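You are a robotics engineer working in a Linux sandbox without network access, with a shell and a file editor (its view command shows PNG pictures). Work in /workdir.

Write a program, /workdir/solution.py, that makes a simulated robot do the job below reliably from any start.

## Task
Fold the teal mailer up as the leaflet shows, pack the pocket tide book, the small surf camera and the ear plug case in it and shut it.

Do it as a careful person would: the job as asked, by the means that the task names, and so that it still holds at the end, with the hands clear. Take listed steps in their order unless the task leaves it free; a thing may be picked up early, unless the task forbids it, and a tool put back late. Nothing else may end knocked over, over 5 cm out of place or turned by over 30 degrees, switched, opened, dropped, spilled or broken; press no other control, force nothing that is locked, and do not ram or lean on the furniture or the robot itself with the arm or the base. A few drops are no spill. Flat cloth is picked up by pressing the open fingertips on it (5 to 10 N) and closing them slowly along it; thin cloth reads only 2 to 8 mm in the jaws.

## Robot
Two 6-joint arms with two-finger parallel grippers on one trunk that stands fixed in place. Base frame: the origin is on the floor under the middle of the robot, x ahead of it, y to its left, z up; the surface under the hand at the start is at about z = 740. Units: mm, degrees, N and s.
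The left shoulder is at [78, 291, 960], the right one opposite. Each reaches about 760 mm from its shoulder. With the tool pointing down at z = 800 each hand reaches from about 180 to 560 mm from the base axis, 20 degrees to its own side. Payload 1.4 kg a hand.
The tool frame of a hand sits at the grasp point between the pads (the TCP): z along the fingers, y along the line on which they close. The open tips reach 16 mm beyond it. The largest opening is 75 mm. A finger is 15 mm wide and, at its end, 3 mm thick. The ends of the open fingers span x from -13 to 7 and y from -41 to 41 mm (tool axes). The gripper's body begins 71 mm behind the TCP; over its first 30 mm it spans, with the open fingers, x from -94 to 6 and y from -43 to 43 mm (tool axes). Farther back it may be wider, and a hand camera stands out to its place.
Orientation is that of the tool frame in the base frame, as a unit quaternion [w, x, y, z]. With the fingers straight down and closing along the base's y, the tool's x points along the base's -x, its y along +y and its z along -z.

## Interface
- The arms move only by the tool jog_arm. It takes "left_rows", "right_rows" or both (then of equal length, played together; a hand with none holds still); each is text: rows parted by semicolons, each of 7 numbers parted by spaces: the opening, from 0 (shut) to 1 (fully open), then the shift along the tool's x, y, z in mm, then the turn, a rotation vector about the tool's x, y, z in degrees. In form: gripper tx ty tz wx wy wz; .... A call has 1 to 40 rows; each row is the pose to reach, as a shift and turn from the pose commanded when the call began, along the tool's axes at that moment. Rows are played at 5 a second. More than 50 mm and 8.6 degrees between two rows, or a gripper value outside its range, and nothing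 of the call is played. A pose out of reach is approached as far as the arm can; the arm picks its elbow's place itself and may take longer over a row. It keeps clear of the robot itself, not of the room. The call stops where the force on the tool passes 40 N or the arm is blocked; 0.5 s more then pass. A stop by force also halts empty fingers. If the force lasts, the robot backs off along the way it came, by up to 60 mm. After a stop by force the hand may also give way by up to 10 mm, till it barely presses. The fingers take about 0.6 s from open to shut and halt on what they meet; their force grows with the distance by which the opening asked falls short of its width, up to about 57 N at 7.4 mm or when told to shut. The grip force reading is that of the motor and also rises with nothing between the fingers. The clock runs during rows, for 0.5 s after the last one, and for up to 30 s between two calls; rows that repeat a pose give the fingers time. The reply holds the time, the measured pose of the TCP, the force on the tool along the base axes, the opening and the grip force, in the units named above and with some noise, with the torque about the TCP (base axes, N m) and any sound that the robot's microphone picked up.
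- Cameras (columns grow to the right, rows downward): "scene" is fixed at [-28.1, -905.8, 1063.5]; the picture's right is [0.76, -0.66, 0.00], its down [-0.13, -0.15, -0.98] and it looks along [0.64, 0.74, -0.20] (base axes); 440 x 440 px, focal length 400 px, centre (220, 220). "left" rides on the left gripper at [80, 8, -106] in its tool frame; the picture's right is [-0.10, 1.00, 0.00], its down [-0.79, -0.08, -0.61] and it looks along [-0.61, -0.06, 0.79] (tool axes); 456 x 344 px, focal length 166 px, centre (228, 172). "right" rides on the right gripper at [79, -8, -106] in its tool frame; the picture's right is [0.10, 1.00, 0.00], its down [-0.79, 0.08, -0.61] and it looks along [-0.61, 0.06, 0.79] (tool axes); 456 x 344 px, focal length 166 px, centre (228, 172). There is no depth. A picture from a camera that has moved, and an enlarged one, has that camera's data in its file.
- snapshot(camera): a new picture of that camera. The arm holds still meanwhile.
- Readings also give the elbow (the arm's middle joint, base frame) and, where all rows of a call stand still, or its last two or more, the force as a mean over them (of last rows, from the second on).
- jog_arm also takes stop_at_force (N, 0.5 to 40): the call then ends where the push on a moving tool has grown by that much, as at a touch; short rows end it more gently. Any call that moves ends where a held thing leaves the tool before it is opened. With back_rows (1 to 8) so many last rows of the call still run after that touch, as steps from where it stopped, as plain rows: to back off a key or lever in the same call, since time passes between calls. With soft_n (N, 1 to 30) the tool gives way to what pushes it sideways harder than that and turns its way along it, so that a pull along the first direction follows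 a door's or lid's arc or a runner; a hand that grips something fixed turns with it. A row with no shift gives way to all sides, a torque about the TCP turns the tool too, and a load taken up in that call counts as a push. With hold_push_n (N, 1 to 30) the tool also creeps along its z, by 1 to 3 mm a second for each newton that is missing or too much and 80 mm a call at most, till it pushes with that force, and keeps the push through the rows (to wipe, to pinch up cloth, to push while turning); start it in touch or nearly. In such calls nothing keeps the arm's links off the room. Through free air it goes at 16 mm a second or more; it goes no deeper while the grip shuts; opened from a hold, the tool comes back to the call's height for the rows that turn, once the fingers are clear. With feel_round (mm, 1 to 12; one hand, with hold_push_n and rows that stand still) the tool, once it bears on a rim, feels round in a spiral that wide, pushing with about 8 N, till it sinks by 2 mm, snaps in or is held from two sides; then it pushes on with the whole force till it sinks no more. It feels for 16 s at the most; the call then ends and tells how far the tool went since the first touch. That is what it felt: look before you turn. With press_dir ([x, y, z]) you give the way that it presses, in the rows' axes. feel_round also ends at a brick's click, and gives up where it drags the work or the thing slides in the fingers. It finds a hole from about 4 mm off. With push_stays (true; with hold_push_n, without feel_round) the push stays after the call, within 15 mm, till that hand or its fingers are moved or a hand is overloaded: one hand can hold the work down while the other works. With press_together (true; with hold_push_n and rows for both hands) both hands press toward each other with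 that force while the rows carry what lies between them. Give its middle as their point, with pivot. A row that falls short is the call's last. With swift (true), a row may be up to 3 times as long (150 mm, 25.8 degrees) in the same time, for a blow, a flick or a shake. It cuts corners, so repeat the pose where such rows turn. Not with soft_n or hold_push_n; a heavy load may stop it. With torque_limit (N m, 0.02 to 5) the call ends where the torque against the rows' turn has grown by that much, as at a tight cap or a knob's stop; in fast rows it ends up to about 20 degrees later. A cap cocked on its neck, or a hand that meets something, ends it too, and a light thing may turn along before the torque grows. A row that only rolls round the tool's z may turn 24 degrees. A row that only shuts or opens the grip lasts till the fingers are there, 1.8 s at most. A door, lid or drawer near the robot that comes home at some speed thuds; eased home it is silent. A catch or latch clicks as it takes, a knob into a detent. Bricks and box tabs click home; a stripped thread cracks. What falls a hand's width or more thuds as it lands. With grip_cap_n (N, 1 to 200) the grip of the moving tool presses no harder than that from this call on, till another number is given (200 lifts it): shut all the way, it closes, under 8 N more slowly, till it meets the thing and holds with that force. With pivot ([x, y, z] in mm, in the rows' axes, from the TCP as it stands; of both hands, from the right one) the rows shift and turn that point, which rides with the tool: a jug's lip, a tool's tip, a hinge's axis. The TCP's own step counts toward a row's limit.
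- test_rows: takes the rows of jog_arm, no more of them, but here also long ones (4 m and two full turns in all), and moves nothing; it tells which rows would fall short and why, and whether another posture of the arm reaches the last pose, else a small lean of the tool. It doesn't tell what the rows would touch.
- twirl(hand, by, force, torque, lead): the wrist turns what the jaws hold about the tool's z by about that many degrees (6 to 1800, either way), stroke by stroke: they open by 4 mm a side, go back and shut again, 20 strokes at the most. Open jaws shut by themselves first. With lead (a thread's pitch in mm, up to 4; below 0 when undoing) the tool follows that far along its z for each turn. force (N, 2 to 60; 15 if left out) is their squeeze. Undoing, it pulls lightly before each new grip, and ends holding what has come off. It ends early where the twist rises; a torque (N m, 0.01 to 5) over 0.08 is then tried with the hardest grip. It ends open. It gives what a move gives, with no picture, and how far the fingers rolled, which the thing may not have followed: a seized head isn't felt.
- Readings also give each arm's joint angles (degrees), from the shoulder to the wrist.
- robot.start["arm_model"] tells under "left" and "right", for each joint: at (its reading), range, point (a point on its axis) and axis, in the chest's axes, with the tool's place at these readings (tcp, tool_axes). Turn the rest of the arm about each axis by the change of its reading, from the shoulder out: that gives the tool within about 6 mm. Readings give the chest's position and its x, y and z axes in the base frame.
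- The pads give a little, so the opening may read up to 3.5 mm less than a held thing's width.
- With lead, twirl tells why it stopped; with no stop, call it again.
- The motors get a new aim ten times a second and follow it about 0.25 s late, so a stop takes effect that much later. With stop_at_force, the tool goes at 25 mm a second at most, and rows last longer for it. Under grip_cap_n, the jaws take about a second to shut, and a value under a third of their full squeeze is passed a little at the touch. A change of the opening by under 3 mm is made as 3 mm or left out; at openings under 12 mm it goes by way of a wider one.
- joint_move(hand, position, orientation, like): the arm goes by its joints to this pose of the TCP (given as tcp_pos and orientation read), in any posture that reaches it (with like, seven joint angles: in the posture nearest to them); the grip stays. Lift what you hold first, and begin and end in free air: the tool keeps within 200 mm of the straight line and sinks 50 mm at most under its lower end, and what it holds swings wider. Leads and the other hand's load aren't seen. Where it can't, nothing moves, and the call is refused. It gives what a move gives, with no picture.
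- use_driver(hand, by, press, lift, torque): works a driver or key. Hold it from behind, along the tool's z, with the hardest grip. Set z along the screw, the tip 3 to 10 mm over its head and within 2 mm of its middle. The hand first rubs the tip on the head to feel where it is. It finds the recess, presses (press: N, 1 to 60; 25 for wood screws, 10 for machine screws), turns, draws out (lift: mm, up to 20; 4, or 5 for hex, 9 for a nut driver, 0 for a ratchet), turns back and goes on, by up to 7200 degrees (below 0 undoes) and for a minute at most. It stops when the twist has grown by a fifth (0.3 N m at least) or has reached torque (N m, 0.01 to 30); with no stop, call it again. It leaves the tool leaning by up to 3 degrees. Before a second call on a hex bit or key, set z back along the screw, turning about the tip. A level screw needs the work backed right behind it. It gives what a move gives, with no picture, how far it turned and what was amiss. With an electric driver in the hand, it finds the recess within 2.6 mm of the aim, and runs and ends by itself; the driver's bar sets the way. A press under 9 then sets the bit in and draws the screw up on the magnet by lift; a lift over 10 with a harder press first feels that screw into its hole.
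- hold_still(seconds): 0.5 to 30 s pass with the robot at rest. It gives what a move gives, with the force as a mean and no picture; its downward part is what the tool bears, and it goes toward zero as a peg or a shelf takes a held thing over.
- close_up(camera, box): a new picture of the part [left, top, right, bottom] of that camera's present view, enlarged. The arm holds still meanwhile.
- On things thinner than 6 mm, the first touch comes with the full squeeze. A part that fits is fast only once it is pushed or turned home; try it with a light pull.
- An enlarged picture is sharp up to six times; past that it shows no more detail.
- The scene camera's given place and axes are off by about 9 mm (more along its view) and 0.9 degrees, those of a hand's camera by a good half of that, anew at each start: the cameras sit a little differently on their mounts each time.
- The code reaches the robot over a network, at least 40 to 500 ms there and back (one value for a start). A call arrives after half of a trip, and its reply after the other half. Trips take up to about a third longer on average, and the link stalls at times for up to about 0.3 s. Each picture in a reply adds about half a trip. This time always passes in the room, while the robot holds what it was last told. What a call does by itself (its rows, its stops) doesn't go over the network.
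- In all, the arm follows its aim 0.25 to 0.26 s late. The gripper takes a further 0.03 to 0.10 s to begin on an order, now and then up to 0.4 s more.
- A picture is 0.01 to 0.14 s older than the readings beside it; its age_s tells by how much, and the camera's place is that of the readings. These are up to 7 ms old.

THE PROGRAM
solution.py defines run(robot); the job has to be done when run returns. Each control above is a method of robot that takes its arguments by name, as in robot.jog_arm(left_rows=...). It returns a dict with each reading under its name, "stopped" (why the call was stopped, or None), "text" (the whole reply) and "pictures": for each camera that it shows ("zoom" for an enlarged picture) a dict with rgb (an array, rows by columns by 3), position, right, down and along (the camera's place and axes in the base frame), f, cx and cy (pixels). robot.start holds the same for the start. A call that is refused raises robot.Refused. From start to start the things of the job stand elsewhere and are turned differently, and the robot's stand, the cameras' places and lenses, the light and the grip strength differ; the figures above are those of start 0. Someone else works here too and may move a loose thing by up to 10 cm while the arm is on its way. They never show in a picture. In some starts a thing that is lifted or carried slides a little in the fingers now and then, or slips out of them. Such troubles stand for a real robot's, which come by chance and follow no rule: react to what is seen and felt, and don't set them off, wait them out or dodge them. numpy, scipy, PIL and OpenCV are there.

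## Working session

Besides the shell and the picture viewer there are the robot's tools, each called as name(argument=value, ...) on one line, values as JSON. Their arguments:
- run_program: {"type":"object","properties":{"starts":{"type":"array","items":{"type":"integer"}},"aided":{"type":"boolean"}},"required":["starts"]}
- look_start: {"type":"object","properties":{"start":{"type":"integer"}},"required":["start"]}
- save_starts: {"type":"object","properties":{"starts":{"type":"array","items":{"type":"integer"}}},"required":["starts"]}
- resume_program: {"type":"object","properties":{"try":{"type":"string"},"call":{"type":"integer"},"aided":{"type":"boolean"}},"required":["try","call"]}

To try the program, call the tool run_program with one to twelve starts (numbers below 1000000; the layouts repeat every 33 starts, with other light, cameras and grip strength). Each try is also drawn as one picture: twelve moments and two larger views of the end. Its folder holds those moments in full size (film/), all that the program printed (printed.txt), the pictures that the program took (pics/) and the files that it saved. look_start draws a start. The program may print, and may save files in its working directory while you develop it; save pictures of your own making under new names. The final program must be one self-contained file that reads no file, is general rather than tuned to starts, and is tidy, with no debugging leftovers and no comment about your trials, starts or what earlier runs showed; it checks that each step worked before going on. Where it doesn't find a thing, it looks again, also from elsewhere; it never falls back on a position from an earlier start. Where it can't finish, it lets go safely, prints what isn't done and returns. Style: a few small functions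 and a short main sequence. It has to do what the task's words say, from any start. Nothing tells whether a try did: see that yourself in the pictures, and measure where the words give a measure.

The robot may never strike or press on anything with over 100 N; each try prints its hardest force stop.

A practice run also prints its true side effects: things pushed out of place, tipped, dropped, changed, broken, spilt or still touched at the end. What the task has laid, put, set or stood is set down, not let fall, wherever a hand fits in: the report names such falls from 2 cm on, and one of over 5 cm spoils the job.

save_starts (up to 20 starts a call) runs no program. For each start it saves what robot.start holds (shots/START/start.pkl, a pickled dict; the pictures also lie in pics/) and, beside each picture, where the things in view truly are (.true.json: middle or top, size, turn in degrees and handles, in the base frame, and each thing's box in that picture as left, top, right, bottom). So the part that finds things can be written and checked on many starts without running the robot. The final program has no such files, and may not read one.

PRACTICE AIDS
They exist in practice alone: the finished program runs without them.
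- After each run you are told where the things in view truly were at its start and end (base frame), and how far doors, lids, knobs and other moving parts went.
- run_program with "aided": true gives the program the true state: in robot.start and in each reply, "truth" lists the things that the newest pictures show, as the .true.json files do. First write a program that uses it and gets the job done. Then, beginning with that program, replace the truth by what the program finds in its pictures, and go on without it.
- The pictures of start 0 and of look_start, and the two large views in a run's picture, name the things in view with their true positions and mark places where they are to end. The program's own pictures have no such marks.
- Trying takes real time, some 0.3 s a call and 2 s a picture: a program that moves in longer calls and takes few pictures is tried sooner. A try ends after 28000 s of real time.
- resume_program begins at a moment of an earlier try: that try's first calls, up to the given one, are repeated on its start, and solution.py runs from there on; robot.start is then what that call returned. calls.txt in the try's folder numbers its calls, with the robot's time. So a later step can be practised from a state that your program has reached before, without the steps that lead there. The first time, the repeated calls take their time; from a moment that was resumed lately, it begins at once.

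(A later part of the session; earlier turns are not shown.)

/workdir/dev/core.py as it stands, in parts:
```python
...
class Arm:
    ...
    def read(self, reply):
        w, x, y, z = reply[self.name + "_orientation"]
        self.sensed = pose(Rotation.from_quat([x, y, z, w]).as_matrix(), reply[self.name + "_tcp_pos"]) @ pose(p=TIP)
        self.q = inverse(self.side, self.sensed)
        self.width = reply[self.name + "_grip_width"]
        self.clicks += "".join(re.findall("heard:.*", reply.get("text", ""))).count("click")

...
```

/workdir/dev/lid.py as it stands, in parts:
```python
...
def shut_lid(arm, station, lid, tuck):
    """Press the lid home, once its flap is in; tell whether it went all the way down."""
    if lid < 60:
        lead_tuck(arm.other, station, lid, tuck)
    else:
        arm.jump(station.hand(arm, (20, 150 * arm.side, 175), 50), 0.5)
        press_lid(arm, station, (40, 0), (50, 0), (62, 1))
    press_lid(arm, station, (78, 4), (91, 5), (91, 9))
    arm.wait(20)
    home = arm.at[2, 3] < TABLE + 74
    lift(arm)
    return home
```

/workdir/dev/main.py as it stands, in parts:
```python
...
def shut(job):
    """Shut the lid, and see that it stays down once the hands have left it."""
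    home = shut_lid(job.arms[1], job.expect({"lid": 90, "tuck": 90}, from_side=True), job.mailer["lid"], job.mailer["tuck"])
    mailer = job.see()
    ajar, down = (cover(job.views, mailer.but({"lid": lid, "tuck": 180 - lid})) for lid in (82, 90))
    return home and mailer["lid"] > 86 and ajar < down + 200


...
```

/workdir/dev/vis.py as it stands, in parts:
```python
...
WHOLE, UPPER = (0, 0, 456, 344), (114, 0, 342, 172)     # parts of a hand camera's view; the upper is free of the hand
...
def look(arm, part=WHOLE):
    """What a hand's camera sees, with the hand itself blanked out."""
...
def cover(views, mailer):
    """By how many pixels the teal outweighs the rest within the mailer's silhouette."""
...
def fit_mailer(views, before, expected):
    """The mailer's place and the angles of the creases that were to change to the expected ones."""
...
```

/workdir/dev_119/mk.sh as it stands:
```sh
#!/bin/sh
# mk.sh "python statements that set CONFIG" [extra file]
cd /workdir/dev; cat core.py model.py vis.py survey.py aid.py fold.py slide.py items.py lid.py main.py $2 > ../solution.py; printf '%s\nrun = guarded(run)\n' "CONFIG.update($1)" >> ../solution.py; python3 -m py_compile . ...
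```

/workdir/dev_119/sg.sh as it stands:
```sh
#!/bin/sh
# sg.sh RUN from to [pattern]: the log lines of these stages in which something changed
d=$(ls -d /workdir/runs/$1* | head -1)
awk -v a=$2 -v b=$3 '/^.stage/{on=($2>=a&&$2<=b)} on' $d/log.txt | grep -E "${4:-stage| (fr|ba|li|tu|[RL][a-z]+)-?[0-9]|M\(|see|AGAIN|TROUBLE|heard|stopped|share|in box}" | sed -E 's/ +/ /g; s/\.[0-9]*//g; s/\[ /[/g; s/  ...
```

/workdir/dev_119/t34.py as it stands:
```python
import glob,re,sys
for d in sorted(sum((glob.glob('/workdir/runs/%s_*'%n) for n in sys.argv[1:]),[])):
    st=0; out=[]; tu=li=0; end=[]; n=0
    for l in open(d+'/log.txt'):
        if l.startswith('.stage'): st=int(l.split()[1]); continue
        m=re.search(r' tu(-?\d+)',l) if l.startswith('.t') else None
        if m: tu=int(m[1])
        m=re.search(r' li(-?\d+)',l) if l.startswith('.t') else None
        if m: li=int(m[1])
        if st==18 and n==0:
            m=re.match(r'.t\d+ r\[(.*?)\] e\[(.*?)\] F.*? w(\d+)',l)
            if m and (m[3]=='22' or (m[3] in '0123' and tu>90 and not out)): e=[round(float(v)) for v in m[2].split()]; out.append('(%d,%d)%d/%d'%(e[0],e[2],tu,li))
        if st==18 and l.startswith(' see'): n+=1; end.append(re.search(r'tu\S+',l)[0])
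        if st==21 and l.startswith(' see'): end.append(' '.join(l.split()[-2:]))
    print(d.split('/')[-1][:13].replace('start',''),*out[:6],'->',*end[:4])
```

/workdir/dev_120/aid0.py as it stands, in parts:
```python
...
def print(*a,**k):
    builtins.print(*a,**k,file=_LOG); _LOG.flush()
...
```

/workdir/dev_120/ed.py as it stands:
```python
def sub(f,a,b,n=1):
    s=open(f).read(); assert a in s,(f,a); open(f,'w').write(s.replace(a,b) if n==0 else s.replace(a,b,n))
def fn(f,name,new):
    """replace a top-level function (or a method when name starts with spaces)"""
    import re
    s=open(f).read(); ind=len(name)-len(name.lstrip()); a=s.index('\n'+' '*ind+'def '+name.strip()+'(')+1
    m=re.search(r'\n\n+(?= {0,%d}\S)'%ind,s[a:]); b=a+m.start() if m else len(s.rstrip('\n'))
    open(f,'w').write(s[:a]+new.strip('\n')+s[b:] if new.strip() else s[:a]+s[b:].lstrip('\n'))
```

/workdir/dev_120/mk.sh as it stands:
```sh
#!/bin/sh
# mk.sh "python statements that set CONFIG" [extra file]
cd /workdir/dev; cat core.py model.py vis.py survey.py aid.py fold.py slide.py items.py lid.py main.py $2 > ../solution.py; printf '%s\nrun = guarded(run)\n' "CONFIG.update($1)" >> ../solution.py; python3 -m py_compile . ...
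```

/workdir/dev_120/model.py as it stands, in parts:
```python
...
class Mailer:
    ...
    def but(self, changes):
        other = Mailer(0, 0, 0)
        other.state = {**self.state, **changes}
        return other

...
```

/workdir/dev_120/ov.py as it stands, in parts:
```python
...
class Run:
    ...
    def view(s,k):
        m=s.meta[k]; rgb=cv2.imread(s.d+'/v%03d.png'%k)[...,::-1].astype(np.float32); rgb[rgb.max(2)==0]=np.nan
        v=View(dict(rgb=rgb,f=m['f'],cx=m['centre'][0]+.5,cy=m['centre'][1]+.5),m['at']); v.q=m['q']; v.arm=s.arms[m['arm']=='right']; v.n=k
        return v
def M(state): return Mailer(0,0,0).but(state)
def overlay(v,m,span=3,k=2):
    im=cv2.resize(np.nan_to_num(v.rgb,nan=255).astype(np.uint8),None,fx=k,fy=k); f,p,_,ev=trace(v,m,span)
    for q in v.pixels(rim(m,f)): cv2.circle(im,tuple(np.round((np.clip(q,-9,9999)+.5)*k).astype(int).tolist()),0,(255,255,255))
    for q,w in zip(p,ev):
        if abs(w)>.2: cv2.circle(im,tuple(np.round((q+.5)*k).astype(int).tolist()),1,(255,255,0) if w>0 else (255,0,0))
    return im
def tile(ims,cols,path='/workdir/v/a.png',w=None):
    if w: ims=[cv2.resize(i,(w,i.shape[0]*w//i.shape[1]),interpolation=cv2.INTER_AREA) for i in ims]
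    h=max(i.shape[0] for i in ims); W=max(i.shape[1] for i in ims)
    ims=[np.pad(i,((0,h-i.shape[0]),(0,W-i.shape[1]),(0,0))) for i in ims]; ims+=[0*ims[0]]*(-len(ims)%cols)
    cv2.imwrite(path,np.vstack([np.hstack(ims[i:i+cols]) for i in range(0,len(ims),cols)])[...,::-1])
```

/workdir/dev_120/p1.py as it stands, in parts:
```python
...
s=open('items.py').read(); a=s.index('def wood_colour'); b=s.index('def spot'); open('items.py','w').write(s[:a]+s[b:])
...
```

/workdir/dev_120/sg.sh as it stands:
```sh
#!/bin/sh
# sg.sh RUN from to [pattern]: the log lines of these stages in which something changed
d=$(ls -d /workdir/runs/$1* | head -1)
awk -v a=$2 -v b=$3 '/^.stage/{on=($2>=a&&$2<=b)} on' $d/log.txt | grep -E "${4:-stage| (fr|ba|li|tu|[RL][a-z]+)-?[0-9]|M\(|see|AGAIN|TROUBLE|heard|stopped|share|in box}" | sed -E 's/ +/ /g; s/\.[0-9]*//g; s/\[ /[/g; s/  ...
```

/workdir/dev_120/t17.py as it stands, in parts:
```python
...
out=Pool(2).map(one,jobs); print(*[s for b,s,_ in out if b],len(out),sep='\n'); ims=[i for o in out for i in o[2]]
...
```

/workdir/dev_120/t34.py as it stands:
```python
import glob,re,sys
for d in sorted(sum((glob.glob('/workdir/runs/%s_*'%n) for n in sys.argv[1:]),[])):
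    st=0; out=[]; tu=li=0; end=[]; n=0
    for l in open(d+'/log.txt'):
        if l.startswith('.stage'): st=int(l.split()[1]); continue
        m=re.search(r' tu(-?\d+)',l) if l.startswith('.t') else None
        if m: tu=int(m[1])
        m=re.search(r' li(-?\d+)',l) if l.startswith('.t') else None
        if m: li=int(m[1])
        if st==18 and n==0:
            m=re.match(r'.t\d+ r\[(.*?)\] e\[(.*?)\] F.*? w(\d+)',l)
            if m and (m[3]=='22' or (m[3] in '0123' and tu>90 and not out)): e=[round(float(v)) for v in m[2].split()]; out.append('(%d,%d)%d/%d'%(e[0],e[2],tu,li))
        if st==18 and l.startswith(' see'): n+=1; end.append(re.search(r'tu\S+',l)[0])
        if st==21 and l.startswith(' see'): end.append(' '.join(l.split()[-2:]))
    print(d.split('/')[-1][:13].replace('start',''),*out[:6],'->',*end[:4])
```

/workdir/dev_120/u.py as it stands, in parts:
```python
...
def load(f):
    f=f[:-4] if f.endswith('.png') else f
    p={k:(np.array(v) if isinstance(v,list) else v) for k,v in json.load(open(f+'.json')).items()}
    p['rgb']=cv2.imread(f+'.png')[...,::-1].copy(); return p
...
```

```bash
cd /workdir/dev; W=170 ./sg.sh 122_start53 21 21; python3 t34.py 122 120; ./mk.sh 'resume=("122_start53",21)'
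```

```text
stage 21 1300
t1317 l[484 110 894] e[-4 -0 4] F[-5 0 4] w41 li7 tu115
t1319 l[465 110 887] e[-10 -1 4] F[5 -2 5] w41 li15 tu114
t1320 l[448 111 873] e[-9 -1 1] F[4 -1 4] w41 li29
t1322 l[433 112 856] e[-9 -0 -1] F[3 -1 4] w42 li43
t1326 l[422 114 837] e[-10 -0 -6] F[2 -1 2] w41 li59 tu110
t1327 l[420 114 822] e[-6 0 -5] F[-1 1 8] w41 M(460 109 -91 t0) li69 tu113
t1329 r[462 -52 919] e[-0 0 4] F[-4 -1 -0] w0 ba91
t1334 r[428 53 828] e[-5 -0 -8] F[4 0 3] w0 li75 tu115
t1335 l[417 115 828] e[0 -2 2] F[2 -0 -2] w51 tu102
t1338 l[372 143 896] e[0 -0 3] F[2 -1 -1] w51 tu101
t1340 r[420 51 802] e[-5 -3 -2] F[-0 -2 13] w0 li91 tu88
 see (452 98 -94) err(1 1 1) li91/107 tu88/90
120_44 (1,6)101/4 (2,6)105/4 (1,5)116/4 (1,5)123/4 (1,2)133/4 (1,2)133/4 -> tu80/78 li91/109 tu88/82
120_45 (7,8)106/2 (5,6)112/3 (2,7)120/3 (1,5)129/5 (-1,-3)139/3 (-1,-4)139/3 -> tu84/82 li91/105 tu88/86
120_47 (1,4)101/4 (2,5)105/4 (0,3)115/4 (1,2)122/4 (2,1)132/4 (2,1)132/4 -> tu79/75 li91/107 tu88/83
120_48 (5,9)104/2 (3,8)106/2 (0,-4)141/3 (0,-6)141/3 -> tu85/84 li91/120 tu88/82
120_50 (2,4)100/3 -> tu77/76 li91/108 tu88/93
120_51 (3,4)103/4 (4,4)110/4 (3,6)114/4 (3,4)125/4 (1,2)133/4 (1,2)133/4 -> tu79/77 li91/108 tu88/90
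120_76 (2,6)100/5 (4,6)106/3 (2,6)114/3 (1,4)124/4 (1,2)134/4 (1,2)134/4 -> tu80/78 li91/109 tu88/81
120_82 (3,2)103/4 (3,2)107/4 (2,5)110/4 (2,3)122/4 (1,4)129/5 (1,3)129/5 -> tu77/75 li91/116 tu88/86
122_53 (9,2)108/-2 (1,-1)112/2 (2,4)112/2 (2,4)119/2 (0,5)126/2 (1,5)126/2 -> tu75/73 li91/107 tu88/90
```

resume_program(try="121_start53", call=770, aided=true)

```text
start 53: the program ran to its end; ended at 1454 s after 72 calls; force stops 0; side effects: none; picture: runs/123_start53/film.png
truly, at the start (base frame, mm): teal mailer middle [437.0, 218.0, 741.0], turned -124.0 degrees; pocket tide book middle [381.0, 473.0, 748.0], turned 22.0 degrees; teal mailer inside top [440.0, 215.0, 743.0], turned -124.0 degrees; small surf camera middle [308.0, -65.0, 752.0], turned 105.0 degrees; ear plug case middle [293.0, 377.0, 749.0], turned -38.0 degrees; teal mailer right inner wall middle [329.0, 59.0, 741.0], turned to 0.0 degrees (shut 90.0, open 0.0); teal mailer right wall top middle [348.0, 88.0, 741.0], turned to 0.0 degrees (shut 90.0, open 0.0); teal mailer right outer wall middle [368.0, 116.0, 741.0], turned to -0.0 degrees (shut 90.0, open 0.0); teal mailer right back ear middle [444.0, 78.0, 741.0], turned to 0.0 degrees (shut 90.0, open 0.0); teal mailer right front ear middle [305.0, 173.0, 741.0], turned to -0.0 degrees (shut 90.0, open 0.0); teal mailer front wall middle [366.0, 266.0, 741.0], turned to 0.0 degrees (shut 90.0, open 0.0); teal mailer left front ear middle [430.0, 357.0, 741.0], turned to -0.0 degrees (shut 90.0, open 0.0); teal mailer right lid wing middle [519.0, 37.0, 741.0], turned to 0.0 degrees (shut 90.0, open 0.0); teal mailer left outer wall middle [506.0, 319.0, 741.0], turned to -0.0 degrees (shut 90.0, open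 0.0); teal mailer back wall middle [508.0, 169.0, 741.0], turned to -0.0 degrees (shut 90.0, open 0.0); teal mailer left wall top middle [525.0, 348.0, 741.0], turned to 0.0 degrees (shut 90.0, open 0.0)
truly, at the end (base frame, mm): teal mailer middle [461.0, 110.0, 741.0], turned -91.0 degrees; pocket tide book middle [469.0, 70.0, 751.0], turned 1.0 degrees; teal mailer inside top [465.0, 110.0, 743.0], turned -91.0 degrees; small surf camera middle [441.0, 130.0, 755.0], turned 91.0 degrees; ear plug case middle [485.0, 134.0, 752.0], turned -92.0 degrees; teal mailer left wall top middle [463.0, 198.0, 805.0], turned to 88.7 degrees (shut 90.0, open 0.0); teal mailer left front ear middle [432.0, 198.0, 772.0], turned to 89.5 degrees (shut 90.0, open 0.0); teal mailer left outer wall middle [463.0, 201.0, 773.0], turned to 89.6 degrees (shut 90.0, open 0.0); teal mailer left inner wall middle [463.0, 194.0, 774.0], turned to 90.7 degrees (shut 90.0, open 0.0); teal mailer left lid wing middle [464.0, 187.0, 779.0], turned to 97.5 degrees (shut 90.0, open 0.0); teal mailer left back ear middle [492.0, 197.0, 771.0], turned to 89.5 degrees (shut 90.0, open 0.0); teal mailer front wall middle [406.0, 111.0, 773.0], turned to 89.2 degrees (shut 90.0, open 0.0); teal mailer lid middle [461.0, 110.0, 802.0], turned to 91.4 degrees (shut 90.0, open 0.0); teal mailer back wall middle [514.0, 109.0, 773.0], turned to 91.1 degrees (shut 90.0, open 0.0); leaflet middle [726.0, -326.0, 873.0], turned -99.0 degrees; teal mailer right wall top middle [458.0, 22.0, 805.0], turned to 84.1 degrees (shut 90.0, open 0.0)
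truly, parts that move: teal mailer right inner wall turns from 90 (shut) to 0 (open) degrees: 0 at the start, 0 to 110.4 on the way, 95.2 at the end; teal mailer right wall top turns from 90 (shut) to 0 (open) degrees: 0 at the start, 0 to 98.8 on the way, 84.1 at the end; teal mailer right outer wall turns from 90 (shut) to 0 (open) degrees: -0 at the start, -0 to 90.4 on the way, 89.6 at the end; teal mailer right back ear turns from 90 (shut) to 0 (open) degrees: 0 at the start, -47.8 to 155.2 on the way, 89.5 at the end; teal mailer right front ear turns from 90 (shut) to 0 (open) degrees: -0 at the start, -12.4 to 153.1 on the way, 89.5 at the end; teal mailer front wall turns from 90 (shut) to 0 (open) degrees: 0 at the start, 0 to 142.4 on the way, 89.2 at the end; teal mailer left front ear turns from 90 (shut) to 0 (open) degrees: -0 at the start, -12.4 to 153.4 on the way, 89.5 at the end; teal mailer right lid wing turns from 90 (shut) to 0 (open) degrees: 0 at the start, -1.4 to 162.7 on the way, 96.8 at the end
The mailer is folded, packed and shut.
```

```bash
cd /workdir/dev; sed -E 's/ +/ /g; s/\.[0-9]*//g; s/\[ /[/g; s/ \]/]/g' ../runs/123_start53/log.txt | cut -c1-150; grep -h -B3 -A3 'li91 tu88' ../runs/122_start53/log.txt | cut -c1-150
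```

```text
stage 21 1305
t1308 r[422 22 854] e[0 3 3] F[-2 -0 0] w34 M(462 109 -91 t0) tu78 Rw97
t1309 r[419 21 817] e[-2 2 -3] F[-2 -1 2] w0
t1312 r[421 20 804] e[-1 1 -6] F[0 -0 9] w0 Lt89
 touch right -8 62
t1315 l[503 110 973] e[0 0 5] F[-5 1 -3] w0 H[0 0 9]
t1316 l[500 111 934] e[-2 0 -4] F[1 -1 -0] w57 H[0 -0 9]
t1318 l[486 111 894] e[-3 0 4] F[-3 0 3] w41 H[0 0 8] li6 tu116
t1320 l[467 111 885] e[-8 -0 3] F[4 -1 4] w41 H[-1 -0 9] li17 tu114
t1322 l[450 113 872] e[-7 0 -0] F[5 -1 3] w42 H[0 -0 8] li30
t1323 l[435 114 854] e[-7 0 -3] F[3 0 2] w42 H[-0 1 9] li45
t1325 r[419 -35 857] e[-0 0 -1] F[4 1 -3] w0
t1327 l[425 115 837] e[-7 1 -6] F[4 -3 1] w41 li58 tu112
t1328 l[420 116 822] e[-6 1 -5] F[-2 1 7] w41 li68
t1330 r[462 -51 921] e[-1 0 6] F[-4 -0 -1] w0 ba91
t1335 r[429 51 826] e[-3 -2 -10] F[7 0 2] w0 li77 tu114
t1336 l[417 117 829] e[1 -0 3] F[2 -2 -2] w51 tu101
t1339 l[371 144 894] e[0 -0 1] F[1 0 -1] w51 tu99
t1341 r[425 53 815] e[-1 -1 10] F[3 -3 14] w0 li81 tu98
t1362 r[425 53 813] e[-1 -0 8] F[3 -1 13] w0 Rw103
t1364 r[426 55 874] e[-0 0 -0] F[4 3 -2] w0 Rw97
t1366 r[269 -378 975] e[-0 1 0] F[3 -0 3] w0
t1370 l[397 136 1009] e[0 1 1] F[-3 1 -2] w51
t1372 l[448 290 946] e[1 2 -3] F[2 2 0] w51
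t1374 l[445 288 865] e[-1 0 -4] F[-1 -1 1] w51
t1376 l[446 289 950] e[-0 0 0] F[-3 -3 -2] w51
t1378 l[274 381 974] e[4 1 -0] F[2 2 0] w51
t1382 r[397 66 1013] e[0 5 5] F[-2 -2 -2] w0
t1385 r[448 -91 944] e[1 0 -5] F[3 1 -1] w0
t1387 r[445 -90 868] e[-2 0 -1] F[-0 -0 2] w0
t1389 r[446 -91 948] e[-0 0 -1] F[-0 0 -4] w0
t1391 r[269 -378 970] e[-0 1 -4] F[0 0 -2] w0
 see (453 99 -94) err(1 1 -0) li81/82 tu97/89
AGAIN shutting the lid
t1398 r[462 -48 915] e[-0 1 0] F[-4 0 -2] w0
t1402 r[430 53 833] e[-7 -2 -9] F[0 0 -2] w0
t1404 r[420 52 802] e[-6 -5 -2] F[-1 -3 12] w0 li91 tu88
t1425 r[420 52 802] e[-6 -5 -2] F[-1 -3 13] w0
t1427 r[425 57 874] e[-1 0 -0] F[2 0 -3] w0
t1429 r[267 -377 975] e[-2 2 0] F[2 0 1] w0
t1432 l[397 135 1009] e[-0 -2 1] F[-4 1 -2] w51
t1435 l[451 292 945] e[2 1 -4] F[2 3 0] w51
t1437 l[445 290 866] e[-3 -0 -3] F[-0 0 2] w51
t1439 l[448 290 949] e[-0 0 -0] F[-2 -3 -3] w51
t1441 l[273 380 973] e[3 0 -1] F[1 1 -0] w51
t1445 r[397 68 1015] e[-1 5 7] F[-4 -5 -3] w0
t1448 r[449 -89 945] e[0 -0 -4] F[4 1 0] w0
t1450 r[447 -88 867] e[-1 0 -2] F[0 -0 2] w0
t1452 r[446 -89 948] e[-2 -0 -1] F[-0 1 -3] w0
t1454 r[268 -378 969] e[-1 1 -5] F[1 0 -0] w0
 see (453 99 -94) err(1 1 -0) li91/107 tu88/88
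OK shutting the lid t1454
.t1334 r[428.3  53.3 828.6] e[-5.1 -0.9 -8.1] F[4. 0. 3.] w0 li75 tu115
.t1335 l[417.2 115.1 828.7] e[ 0.8 -2.1  2.9] F[ 2. -0. -2.] w51 tu102
.t1338 l[372.4 143.2 896.5] e[ 0.5 -0.5  3.8] F[ 2. -1. -1.] w51 tu101
.t1340 r[420.6  51.4 802.4] e[-5.8 -3.2 -2.7] F[-0. -2. 13.] w0 li91 tu88
.t1360 r[420.7  51.5 802.4] e[-5.7 -3.1 -2.6] F[-1. -2. 13.] w0
.t1362 r[426.6  53.8 873.3] e[ 0.2 -0.8 -1.7] F[ 1.  0. -2.] w0
.t1365 r[ 267.7 -377.9  975.5] e[-2.3  2.1  0.5] F[ 2. -0.  1.] w0
```

```bash
cd /workdir/dev; for d in ../runs/122_* ../runs/120_* ../runs/115_* ../runs/109_* ../runs/111_*; do echo $(basename $d) $(grep "in box" $d/log.txt | tail -3 | sed 's/in box//') $(grep -E " see .*Rw" $d/log.txt | tail -1 | grep -o 'Rw.*') $(grep -E " see .*Lw" $d/log.txt | tail -1 | grep -o 'Lw.*') $(grep -c "AGAIN shutting" $d/log.txt); done; python3 - <<'E'
import pickle
for t in pickle.load(open('/workdir/runs/123_start53/things.pkl','rb')):
    if any(k in t['name'] for k in ('book','wing','camera','tuck','case')) or t['name']=='teal mailer': print({k:v for k,v in t.items() if k!='box'})
E
```

```text
122_start53 [ 8.3 -42.2 11. ] 3.0 0 [22.5 26.6 12. ] -90.0 0 [-20.6 24.4 15. ] 91.0 0 Rw100/100 Lw98/96 0
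120_start44 [ 7.5 -41.8 11. ] 0.0 0 [22. 27.8 12. ] -10.0 0 [-21.8 23.3 15. ] -92.0 0 Rw98/98 Lw95/94 0
120_start45 [ 2.7 -41.9 11. ] 177.0 0 [20.6 27.9 12. ] -34.0 0 [-23.1 23.1 15. ] -94.0 0 Rw88/87 Lw93/91 0
120_start47 [ 5.7 -41.9 11. ] -179.0 0 [24.6 25.4 12. ] -58.0 0 [-20.4 24.6 15. ] 88.0 0 Rw91/90 Lw94/93 0
120_start48 [ 5.3 -43.8 11. ] 0.0 0 [28.2 34.5 12. ] 1.0 0 [-21.2 21.9 15. ] -92.0 0 Rw94/92 Lw98/97 0
120_start50 [ 5.5 -41.8 11. ] 2.0 0 [23. 29.8 12. ] 129.0 0 [-20.9 24.3 15. ] -92.0 0 Rw93/92 Lw91/90 0
120_start51 [ 5. -42.8 11. ] 178.0 0 [24.1 28.7 12. ] 135.0 0 [-19.7 23.7 15. ] -94.0 0 Rw95/95 Lw97/97 0
120_start76 [ 5.7 -42.9 11. ] 3.0 0 [23.5 28.4 12. ] -81.0 0 [-20.4 22.6 15. ] 90.0 0 Rw89/88 Lw93/92 0
120_start82 [ 5.1 -40.8 11. ] 179.0 0 [26.5 29.4 12. ] -64.0 0 [-25.2 22.7 15. ] -93.0 0 Rw88/86 Lw92/91 0
115_start104 [ 8.2 -41.6 11. ] -2.0 0 [25.7 26.4 12. ] -111.0 0 [-24.3 23.8 15. ] -93.0 0 Rw93/92 Lw94/94 0
115_start35 [ 5. -40. 11.] 1.0 0 [23. 29. 12.] -58.0 0 [-21. 25. 15.] 90.0 0 Rw92/91 Lw94/93 0
115_start37 [ 7.1 -40.7 11. ] 179.0 0 [26.5 29.4 12. ] -127.0 0 [-20.3 25. 15. ] -97.0 0 Rw93/92 Lw96/96 0
115_start39 [ 2.9 -40.9 11. ] -3.0 0 [22.2 26.6 12. ] 6.0 0 [-21.8 24.5 15. ] -94.0 0 Rw92/89 Lw96/96 5
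115_start40 [ 9.7 -39.8 11. ] -180.0 0 [26.5 29.5 12. ] -134.0 0 [-22.4 23.6 15. ] -91.0 0 Rw94/93 Lw94/93 0
115_start42 [ 2.3 -42.9 11. ] 177.0 0 [23.7 25.3 12. ] 127.0 0 [-19.3 25. 15. ] -94.0 0 Rw90/88 Lw97/96 0
115_start62 [ 1.1 -42.2 11. ] 6.0 0 [24. 28.4 12. ] -4.0 0 [-25.3 25.8 15. ] 94.0 0 Rw97/97 Lw96/95 0
115_start63 [ 10.5 -41.7 11. ] -177.0 0 [25. 29.9 12. ] -154.0 0 [-17.8 23.4 15. ] 88.0 0 Rw92/90 Lw94/94 0
109_start13 [ 11.1 -39.5 11. ] 177.0 0 [23.7 26.3 12. ] 46.0 0 [-20.3 25. 15. ] 87.0 0 Rw96/95 Lw95/94 0
109_start23 [ 0.3 -39. 11. ] -178.0 0 [28.7 39.5 12. ] -118.0 0 [-19.5 27.3 15. ] 92.0 0 Rw92/91 Lw96/96 0
109_start24 [ 8.1 -39.6 11. ] 179.0 0 [20.5 29.1 12. ] 72.0 0 [-22.4 25.9 15. ] -94.0 0 Rw94/94 Lw93/92 0
109_start25 [ 4.3 -42.1 11. ] -179.0 0 [22.5 25.6 12. ] -115.0 0 [-23.6 24.4 15. ] 91.0 0 Rw91/90 Lw95/94 0
109_start26 [ 6. -40. 11.] -178.0 0 [28. 29. 12.] 111.0 0 [-20. 25. 15.] -91.0 0 Rw103/103 Lw100/99 1
109_start27 [ 6. -40. 11.] -179.0 0 [27. 28. 12.] 85.0 0 [-16. 26. 15.] -93.0 0 Rw93/92 Lw97/96 0
109_start28 [ 1. -41. 11.] 3.0 0 [21. 27. 12.] -58.0 0 [-21. 24. 15.] 91.0 0 Rw85/83 Lw92/90 1
109_start8 [ 1.1 -41. 11. ] 1.0 0 [24.6 28.3 12. ] -57.0 0 [-21.3 23.9 15. ] 87.0 0 Rw94/93 Lw94/93 0
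111_start29 [ 2. -38.2 11. ] 3.0 0 [24.6 29.8 12. ] -5.0 0 [-22.6 27.2 15. ] 92.0 0 Rw88/87 Lw93/92 0
111_start30 0
111_start31 [ 9.8 -43.8 11. ] 4.0 0 [26.5 27.5 12. ] -86.0 0 [-20.4 21.6 15. ] -92.0 0 Rw98/99 Lw101/101 0
111_start32 [ 5.3 -42.1 11. ] -177.0 0 [24.5 30.6 12. ] 101.0 0 [-19.6 23.3 15. ] 90.0 0 Rw93/92 Lw96/95 0
111_start66 [ 5. -42.8 11. ] 0.0 0 [21.2 26.5 12. ] 33.0 0 [-21.6 21.5 15. ] 86.0 0 Rw94/93 Lw99/99 0
111_start67 0
111_start69 [ 6.4 -40.8 11. ] 1.0 0 [23. 27.8 12. ] -48.0 0 [-19.9 26.3 15. ] 88.0 0 0
111_start71 [ 9.8 -39.4 11. ] 3.0 0 [25.1 28.8 12. ] -110.0 0 [-28.8 25.1 15. ] -95.0 0 Rw96/95 Lw94/92 0
{'name': 'teal mailer', 'centre': [461.0, 110.0, 741.0], 'size': [181.0, 108.0, 3.0], 'yaw': -91.0, 'tilt': 0, 'foot_top_z': [740.0, 743.0]}
{'name': 'pocket tide book', 'centre': [469.0, 70.0, 751.0], 'size': [80.0, 52.0, 16.0], 'yaw': 1.0, 'tilt': 0, 'foot_top_z': [743.0, 759.0]}
{'name': 'small surf camera', 'centre': [441.0, 130.0, 755.0], 'size': [58.0, 40.0, 24.0], 'yaw': 91.0, 'tilt': 0, 'foot_top_z': [743.0, 767.0]}
{'name': 'ear plug case', 'centre': [485.0, 134.0, 752.0], 'size': [46.0, 46.0, 18.0], 'yaw': -92.0, 'tilt': 0, 'foot_top_z': [743.0, 761.0]}
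{'name': 'teal mailer left lid wing', 'centre': [464.0, 187.0, 779.0], 'handles': [[454.0, 184.0, 756.0]], 'moves': 'turns', 'axis': [-1.0, 0.02, -0.04], 'pivot': [465.0, 190.0, 802.0], 'now': 97.5, 'shut_open': [90.0, 0.0]}
{'name': 'teal mailer right lid wing', 'centre': [460.0, 33.0, 779.0], 'handles': [[450.0, 36.0, 756.0]], 'moves': 'turns', 'axis': [1.0, -0.02, 0.04], 'pivot': [461.0, 31.0, 802.0], 'now': 96.8, 'shut_open': [90.0, 0.0]}
{'name': 'teal mailer tuck flap', 'centre': [409.0, 111.0, 772.0], 'handles': [[410.0, 111.0, 752.0]], 'moves': 'turns', 'axis': [-0.02, -1.0, 0.0], 'pivot': [409.0, 111.0, 800.0], 'now': 88.2, 'shut_open': [90.0, 0.0]}
```

```bash
cd /workdir/dev; cat > t37.py <<'E'
import glob,re
for d in sorted(sum((glob.glob('/workdir/runs/%s_*'%n) for n in range(106,124)),[])):
    try: L=open(d+'/log.txt').read().split('\n')
    except: continue
    on=False; out=[]; prev=None; li=0
    for l in L:
        if l.startswith('.stage'): on=l.split()[1]=='21'
        if not on: continue
        m=re.search(r' li(-?\d+)',l)
        if m and l.startswith('.t'): li=m[1]
        if 'touch right' in l: out.append('wall'+l.split()[-1])
        m=re.match(r'.t(\d+) r\[(.*?)\]',l)
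        if m:
            t=int(m[1]); z=float(m[2].split()[2])-740
            if prev and t-prev[0]>=15: out.append('%.0f>%.0f(%s)'%(prev[1],z,li))
            prev=(t,z)
        elif l.startswith('.t'): prev=None
        if l.startswith(' see'): out.append(l.split()[-2])
    if out: print(d[14:],*out)
E
python3 t37.py; cat ov.py t17.py
```

```text
106_start21 wall63.2 li91/108
108_start9 wall66.8 li91/106
109_start13 wall64.3 li91/107
109_start23 wall65.5 li91/116
109_start24 wall64.3 li91/107
109_start25 wall65.0 li91/104
109_start26 wall63.0 li74/75 li91/107
109_start27 wall61.5 li91/106
109_start28 wall65.6 li77/78 li90/107
109_start8 wall65.7 li91/107
110_start28 wall65.6 li76/78 li90/107
111_start29 wall64.4 65>65(91) li91/103
111_start31 wall63.2 63>63(91) li91/132
111_start32 wall64.9 65>65(91) li91/107
111_start66 wall64.7 64>64(91) li91/107
111_start71 wall66.5 68>68(91) li91/107
115_start104 wall64.7 65>65(91) li91/106
115_start35 wall64.2 64>64(91) li91/121
115_start37 wall66.2 66>66(91) li91/108
115_start39 wall66.6 66>66(91) li75/76 67>67(91) li74/77 66>66(91) li74/76 66>66(91) li74/76 67>67(91) li75/76
115_start40 wall63.8 64>64(91) li91/107
115_start42 wall67.8 68>68(91) li90/105
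115_start62 wall66.2 67>67(91) li91/105
115_start63 wall62.8 63>63(91) li91/106
116_start39 wall66.9 75>67(91) li91/106
118_start62 wall65.9 67>67(91) li91/106
120_start44 wall64.0 64>64(91) li91/109
120_start45 wall67.2 66>66(91) li91/105
120_start47 wall63.7 64>64(91) li91/107
120_start48 wall65.4 64>64(91) li91/120
120_start50 wall63.5 63>63(91) li91/108
120_start51 wall65.8 66>66(91) li91/108
120_start76 wall62.7 62>63(91) li91/109
120_start82 wall66.0 66>66(91) li91/116
122_start53 wall62.7 62>62(91) li91/107
123_start53 wall62.7 75>74(81) li81/82 62>62(91) li91/107
"""offline views from a run"""
from off import *
import off, pickle, json, glob, os
def keep(*a): pass
off.keep=keep
def rundir(n): return sorted(glob.glob('/workdir/runs/%03d_*'%int(n)))[0] if str(n).isdigit() else '/workdir/runs/'+n
class Run:
    def __init__(s,n):
        s.d=rundir(n); s.meta,s.records=pickle.load(open(s.d+'/data.pkl','rb'))
        s.arms=fake()
        if os.path.exists(s.d+'/stage01.pkl'):
            st=pickle.load(open(s.d+'/stage01.pkl','rb')); s.st=st
            for a,c in zip(s.arms,st['cal']): a.errors,a.lens=np.r_[c[0],0,0,0][:18],c[1]
    def view(s,k):
        m=s.meta[k]; rgb=cv2.imread(s.d+'/v%03d.png'%k)[...,::-1].astype(np.float32); rgb[rgb.max(2)==0]=np.nan
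        v=View(dict(rgb=rgb,f=m['f'],cx=m['centre'][0]+.5,cy=m['centre'][1]+.5),m['at']); v.q=m['q']; v.arm=s.arms[m['arm']=='right']; v.n=k
        return v
def M(state): return Mailer(0,0,0).but(state)
def overlay(v,m,span=3,k=2):
    im=cv2.resize(np.nan_to_num(v.rgb,nan=255).astype(np.uint8),None,fx=k,fy=k); f,p,_,ev=trace(v,m,span)
    for q in v.pixels(rim(m,f)): cv2.circle(im,tuple(np.round((np.clip(q,-9,9999)+.5)*k).astype(int).tolist()),0,(255,255,255))
    for q,w in zip(p,ev):
        if abs(w)>.2: cv2.circle(im,tuple(np.round((q+.5)*k).astype(int).tolist()),1,(255,255,0) if w>0 else (255,0,0))
    return im
def tile(ims,cols,path='/workdir/v/a.png',w=None):
    if w: ims=[cv2.resize(i,(w,i.shape[0]*w//i.shape[1]),interpolation=cv2.INTER_AREA) for i in ims]
    h=max(i.shape[0] for i in ims); W=max(i.shape[1] for i in ims)
    ims=[np.pad(i,((0,h-i.shape[0]),(0,W-i.shape[1]),(0,0))) for i in ims]; ims+=[0*ims[0]]*(-len(ims)%cols)
    cv2.imwrite(path,np.vstack([np.hstack(ims[i:i+cols]) for i in range(0,len(ims),cols)])[...,::-1])
from ov import *
import time
from multiprocessing import Pool
def one(a):
    n,i,show=a; r=Run(n); R=[x for x in r.records if x['kind']=='mailer']; x=R[i]
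    vs=[r.view(k) for k in x['views']]; t0=time.time(); g=M(x['guess'])
    before=M(x['before']) if 'before' in x else g.but({c:R[i-1]['fit'][c] for c in x['creases']})
    f=fit_mailer(vs,before,{c:g[c] for c in x['creases']}); t=M(x['true'] or x['fit'])
    e=[f['x']-t['x'],f['y']-t['y']]; bad=max(np.abs(e))>5 or any(abs(t[c]-f[c])>7 and t[c]!=0 for c in x['creases'] if c[0] not in('top','inner')) or any(f[c]>8 and t[c]<2 for c in x['creases'])
    return (bad or show,' '.join([n,str(i),'err(%.0f %.0f %.1f)'%(*e,wrap(f['yaw']-t['yaw'])),*['%s%.0f/%.0f'%(sname(c),t[c],f[c]) for c in x['creases']],'%.1fs'%(time.time()-t0)]),[overlay(v,f,3,1) for v in vs] if show else [])
jobs=[]
for arg in sys.argv[1:]:
    n,*sel=arg.split(':'); R=[x for x in Run(n).records if x['kind']=='mailer']
    jobs+=[(n,i,bool(sel)) for i in range(len(R)) if not sel or str(i) in sel]
out=Pool(2).map(one,jobs); print(*[s for b,s,_ in out if b],len(out),sep='\n'); ims=[i for o in out for i in o[2]]
if ims: tile(ims,4,w=400)
```

```bash
cd /workdir/dev; cat > t38.py <<'E'
from ov import *
from multiprocessing import Pool
def from_pics(run,cal,nums,names,widths):
    r=Run(cal); vs=[]
    for a,c in zip(r.arms,r.st['cal']): a.stated=c[2]
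    for n,nm,w in zip(nums,names,widths):
        j=json.load(open('/workdir/runs/%s/pics/%d_zoom.json'%(run,n))); j['rgb']=cv2.imread('/workdir/runs/%s/pics/%d_zoom.png'%(run,n))[...,::-1]
        arm=r.arms[nm=='r']; arm.width=w
        class R:
            def close_up(s,**k): return {'pictures':{'zoom':j}}
        arm.robot=R(); vs.append(eval('look',globals())(arm,UPPER) if 0 else off.look(arm,UPPER))
    return vs
def measures(vs,m):
    return ' '.join('%d:%.0f'%(lid,cover(vs,m.but({'lid':lid,'tuck':180-lid}))-cover(vs,m.but({'lid':90,'tuck':90}))) for lid in (76,82,86))
def one(a):
    n,i=a; r=Run(n); x=[x for x in r.records if x['kind']=='mailer'][i]
    vs=[r.view(k) for k in x['views']]; f=fit_mailer(vs,M(x['before']),x['coming'])
    return '%s true %.0f fit %.0f all %s side %s'%(n,x['true']['lid'],f['lid'],measures(vs,f),measures(vs[1::2],f))
if __name__=='__main__':
    print(open('/workdir/runs/121_start53/pics/864_zoom.json').read()[:400])
    jobs=[]
    for d in sorted(sum((glob.glob('/workdir/runs/%s_*'%n) for n in (109,110,111,115,120,122,123)),[])):
        n=d.split('/')[-1]; R=[x for x in Run(n).records if x['kind']=='mailer']
        jobs+=[(n,i) for i,x in enumerate(R) if x['coming'].get('lid')==90]
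    print(*Pool(4).map(one,jobs),sep='\n')
E
for d in 110_start28 123_start53; do ls ../runs/$d/stage01.pkl; done; nproc; time python3 t38.py
```

```text
2
{"position": [391.7, 423.0, 834.5], "right": [0.906, 0.4224, 0.027], "down": [-0.1496, 0.2599, 0.954], "along": [0.396, -0.8684, 0.2986], "f": 331.0, "cx": 228.0, "cy": 344.0, "age_s": 0.037}
109_start13 true 91 fit 106 all 76:-1506 82:-910 86:-549 side 76:-1239 82:-902 86:-549
109_start23 true 91 fit 116 all 76:-1561 82:-1004 86:-501 side 76:-1362 82:-1002 86:-501
109_start24 true 91 fit 106 all 76:-1815 82:-1082 86:-469 side 76:-1592 82:-1082 86:-469
109_start25 true 91 fit 104 all 76:-788 82:-219 86:-68 side 76:-533 82:-215 86:-68
109_start26 true 74 fit 76 all 76:1570 82:699 86:311 side 76:1296 82:691 86:311
109_start26 true 91 fit 107 all 76:-1936 82:-1164 86:-550 side 76:-1712 82:-1165 86:-550
109_start27 true 91 fit 106 all 76:-1493 82:-1004 86:-522 side 76:-1276 82:-998 86:-522
109_start28 true 77 fit 78 all 76:696 82:968 86:470 side 76:757 82:928 86:470
109_start28 true 90 fit 107 all 76:-1892 82:-1120 86:-567 side 76:-1721 82:-1132 86:-567
109_start8 true 91 fit 107 all 76:-2220 82:-1303 86:-615 side 76:-1990 82:-1307 86:-615
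110_start28 true 76 fit 78 all 76:1304 82:1036 86:508 side 76:1203 82:1012 86:508
110_start28 true 90 fit 107 all 76:-2135 82:-1181 86:-613 side 76:-1918 82:-1185 86:-613
111_start29 true 91 fit 103 all 76:-1320 82:-838 86:-391 side 76:-1072 82:-834 86:-391
111_start31 true 91 fit 132 all 76:-1299 82:-881 86:-372 side 76:-1043 82:-879 86:-372
111_start32 true 91 fit 106 all 76:-1857 82:-1152 86:-544 side 76:-1554 82:-1144 86:-544
111_start66 true 91 fit 106 all 76:-2136 82:-1164 86:-458 side 76:-1866 82:-1160 86:-458
111_start71 true 91 fit 108 all 76:-1682 82:-864 86:-208 side 76:-1391 82:-851 86:-208
115_start104 true 91 fit 107 all 76:-2010 82:-1157 86:-483 side 76:-1715 82:-1141 86:-483
115_start35 true 91 fit 122 all 76:-2714 82:-1237 86:-573 side 76:-2447 82:-1244 86:-573
115_start37 true 91 fit 108 all 76:-2128 82:-1100 86:-689 side 76:-1796 82:-1080 86:-689
115_start39 true 75 fit 76 all 76:1604 82:762 86:328 side 76:1353 82:750 86:328
115_start39 true 74 fit 76 all 76:1317 82:640 86:274 side 76:1102 82:636 86:274
115_start39 true 74 fit 76 all 76:1415 82:601 86:254 side 76:1158 82:601 86:254
115_start39 true 74 fit 76 all 76:1569 82:671 86:285 side 76:1323 82:671 86:285
115_start39 true 75 fit 76 all 76:1308 82:658 86:276 side 76:1122 82:658 86:276
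115_start40 true 91 fit 107 all 76:-1815 82:-1217 86:-553 side 76:-1580 82:-1217 86:-553
115_start42 true 90 fit 105 all 76:-1620 82:-1174 86:-567 side 76:-1308 82:-1172 86:-567
115_start62 true 91 fit 105 all 76:-1366 82:-652 86:-372 side 76:-1068 82:-651 86:-372
115_start63 true 91 fit 106 all 76:-2284 82:-1226 86:-447 side 76:-1993 82:-1212 86:-447
120_start44 true 91 fit 108 all 76:-2154 82:-1098 86:-482 side 76:-1920 82:-1100 86:-482
120_start45 true 91 fit 105 all 76:-1676 82:-1069 86:-459 side 76:-1428 82:-1077 86:-459
120_start47 true 91 fit 108 all 76:-1931 82:-1267 86:-580 side 76:-1649 82:-1258 86:-580
120_start48 true 91 fit 119 all 76:-1922 82:-1184 86:-503 side 76:-1681 82:-1174 86:-503
120_start50 true 91 fit 106 all 76:-1846 82:-1127 86:-552 side 76:-1593 82:-1126 86:-552
120_start51 true 91 fit 108 all 76:-1963 82:-1154 86:-417 side 76:-1717 82:-1150 86:-417
120_start76 true 91 fit 109 all 76:-1662 82:-1182 86:-584 side 76:-1385 82:-1170 86:-584
120_start82 true 91 fit 116 all 76:-2243 82:-1275 86:-637 side 76:-2009 82:-1271 86:-637
122_start53 true 91 fit 107 all 76:-1765 82:-1247 86:-617 side 76:-1536 82:-1235 86:-617
123_start53 true 81 fit 82 all 76:-695 82:83 86:361 side 76:-390 82:88 86:361
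123_start53 true 91 fit 107 all 76:-1912 82:-1314 86:-628 side 76:-1680 82:-1308 86:-628ls: cannot access '../runs/110_start28/stage01.pkl': No such file or directory
ls: cannot access '../runs/123_start53/stage01.pkl': No such file or directory

real	2m32.121s
user	4m40.336s
sys	0m0.375s
```

```bash
cd /workdir/dev; cat > t39.py <<'E'
from t38 import *
vs=from_pics('121_start53','122_start53',(860,864,870,874),'llrr',(51,51,0,0))
x=[x for x in Run('123_start53').records if x['kind']=='mailer'][0]
for d in ({},{'x':x['before']['x']+2},{'y':x['before']['y']+2},{'x':x['before']['x']-2,'wing':0}):
    vs=from_pics('121_start53','122_start53',(860,864,870,874),'llrr',(51,51,0,0))
    f=fit_mailer(vs,M(x['before']).but(d),x['coming']); print(f['lid'],f['tuck'],measures(vs,f),measures(vs[1::2],f))
tile([overlay(v,f,3,1) for v in vs],4)
E
python3 t39.py
```

```text
82.39979279684621 88.63333196263527 76:-765 82:43 86:296 76:-474 82:58 86:296
106.68805949220824 87.78786497480688 76:-810 82:2 86:238 76:-519 82:17 86:238
82.35535537126783 88.65442526613813 76:-758 82:39 86:308 76:-464 82:54 86:308
106.68805949220824 87.78786497480688 76:-810 82:2 86:238 76:-519 82:17 86:238
```

View /workdir/v/a.png

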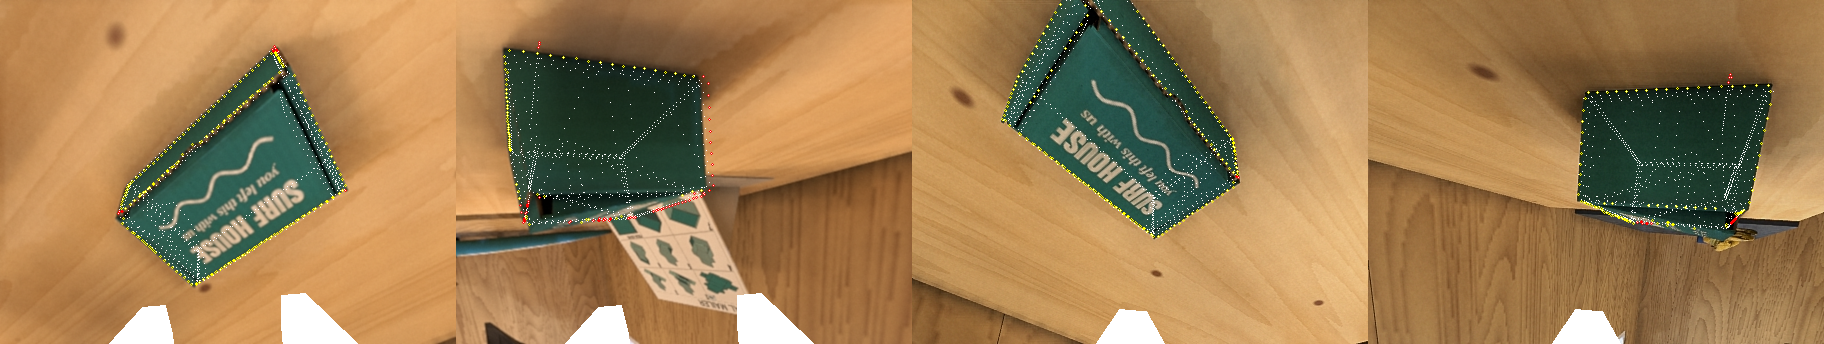

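```bash
cd /workdir/dev; python3 - <<'E'
from ed import *
sub('main.py','for lid in (82, 90))','for lid in (86, 90))')
sub('main.py','ajar < down + 200','ajar < down + 50')
sub('lid.py','TABLE + 74','TABLE + 71')
E
for d in ../runs/1[01][0-9]_* ../runs/120_*; do grep -H -B4 "TROUBLE bring_blank" $d/log.txt 2>/dev/null | grep -E "40 N|blocked" | grep -v TROUBLE | sed -E 's/ +/ /g; s/\.[0-9]* /  /g' | cut -c9-200; done
```

```text
105_start8/log.txt-.t357 l[367  194  748.1] e[0  0  0.] F[-2  -0  1.] w0 r[495  -97  749  ] e[0  0  0.] F[-1  -0  0.] w0 M(436 36 -44 t0) |stopped in row 4 (right hand): the force on the tool 
109_start8/log.txt-.t288 l[374  195  747.2] e[0  0  0.] F[-1  0  0.] w0 r[521  -82  750.3] e[0  0  0.] F[-0  0  -0.] w0 M(460 40 -37 t0) |stopped in row 40 (right hand): the force on the tool 
111_start69/log.txt-.t238 l[307  222  745.3] e[0  0  0.] F[ 0  1  -0.] w0 r[481  -40  747.2] e[0  0  0.] F[-4  -2  2.] w0 M(389 99 -79 t0) |stopped in row 31 (right hand): the force on the too
115_start42/log.txt-.t280 r[563  41  752.3] e[0  0  0.] F[-0  -0  1.] w0 |stopped in row 2 (right hand): the force on the tool passed its limit at 40 N (the readings are from after the stop); 
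120_start76/log.txt-.t206 l[295  234  747.1] e[0  0  0.] F[-1  0  1.] w0 r[467  -36  745.7] e[0  0  0.] F[6  4  2.] w0 M(388 111 -31 t0) |stopped in row 37 (right hand): the force on the tool 
120_start82/log.txt-.t307 l[352  195  748.3] e[0  0  0.] F[-2  1  0.] w0 r[516  -73  749.3] e[0  0  0.] F[-4  -2  0.] w0 M(451 43 -33 t0) |stopped in row 7 (right hand): the force on the tool 
```

```bash
cd /workdir/runs/120_start82; ls film; grep -n -B9 -A6 "TROUBLE bring_blank" log.txt | sed -E 's/ +/ /g; s/\.[0-9]* /  /g' | cut -c1-210; python3 - <<'E'
import cv2,glob,numpy as np
f=[x for x in sorted(glob.glob('film/*')) if '307' in x or '04' in x]; print(f)
E
```

```text
00_0s.png
01_48s.png
02_120s.png
03_197s.png
04_307s.png
05_580s.png
06_720s.png
07_986s.png
08_1222s.png
09_1505s.png
10_2051s.png
11_2224s.png
74-.t285 l[580  187  751.3] e[ 0  -1  -0.2] F[ 5  -2  2.] w0
75-.t288 l[577  188  744.1] e[-3  -0  2.6] F[-0  0  9.] w0
76- touch left -3  2.6
77-.t292 r[335  -35  788.6] e[-5  0  2.1] F[-3  -2  -0.] w0
78-.t293 r[337  -33  750.7] e[-3  1  -0.8] F[0  0  2.] w0
79-.t296 r[336  -35  745.9] e[-3  0  4.4] F[-1  -0  8.] w0
80- touch right -3  5.8
81-.t305 l[387  208  745.7] e[55  80  4.2] F[4  6  5.] w0 r[470  -87  745.1] e[-143  -93  3.6] F[-9  -5  13.] w0 M(434 49 -54 t0)
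82-.t307 l[352  195  748.3] e[0  0  0.] F[-2  1  0.] w0 r[516  -73  749.3] e[0  0  0.] F[-4  -2  0.] w0 M(451 43 -33 t0) |stopped in row 7 (right hand): the force on the tool passed its limit at 40 N (the readi
83:TROUBLE bring_blank stopped in row 7 (right hand): the force on the tool passed its limit at 40 N (the readings are from after the stop); the commanded pose is now the measured one
84-AGAIN placing the blank
85-.t309 r[516  -72  749.5] e[-0  0  0.2] F[ 0  -1  1.] w0
86-.t311 r[515  -71  749.8] e[-0  0  0.3] F[0  0  0.] w0
87-.t312 r[506  -74  753.5] e[-6  -1  -7.9] F[ 4  1  -2.] w0
88-.t314 r[495  -74  814.7] e[-4  0  -6.1] F[-0  -0  -2.] w0
89-.t317 r[488  -75  885.1] e[-3  0  -9.1] F[-4  -3  -2.] w0
['film/04_307s.png']
```

```bash
cd /workdir/runs; python3 - <<'E'
import cv2,glob,numpy as np,re
ims=[]
for d,t in (('120_start82',307),('120_start76',206),('109_start8',288),('105_start8',357),('111_start69',238),('121_start36',0)):
    fs=sorted(glob.glob(d+'/film/*s.png')); print(d,[f.split('_')[-1][:-5] for f in fs])
    if not t: continue
    f=min(fs,key=lambda f:abs(int(f.split('_')[-1][:-5])-t))
    if abs(int(f.split('_')[-1][:-5])-t)<3: ims.append(cv2.resize(cv2.imread(f)[60:340,:280],(560,560)))
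cv2.imwrite('/workdir/v/a.png',np.hstack(ims[:3]))
E
grep -n jog 121_start36/calls.txt | grep -i stop
```

```text
120_start82 ['0', '48', '120', '197', '307', '580', '720', '986', '1222', '1505', '2051', '2224']
120_start76 ['0', '45', '95', '135', '218', '332', '517', '670', '826', '967', '1193', '1419']
109_start8 ['0', '47', '93', '171', '270', '418', '610', '758', '938', '1226', '1509', '1796']
105_start8 ['0', '47', '93', '134', '209', '329', '505', '675', '836', '978', '1205', '1450']
111_start69 ['0', '46', '94', '159', '251', '397', '618', '768', '957', '1178', '1448', '1700']
121_start36 ['0', '48', '104', '150', '233', '361', '564', '739', '915', '1069', '1318', '1592']
```

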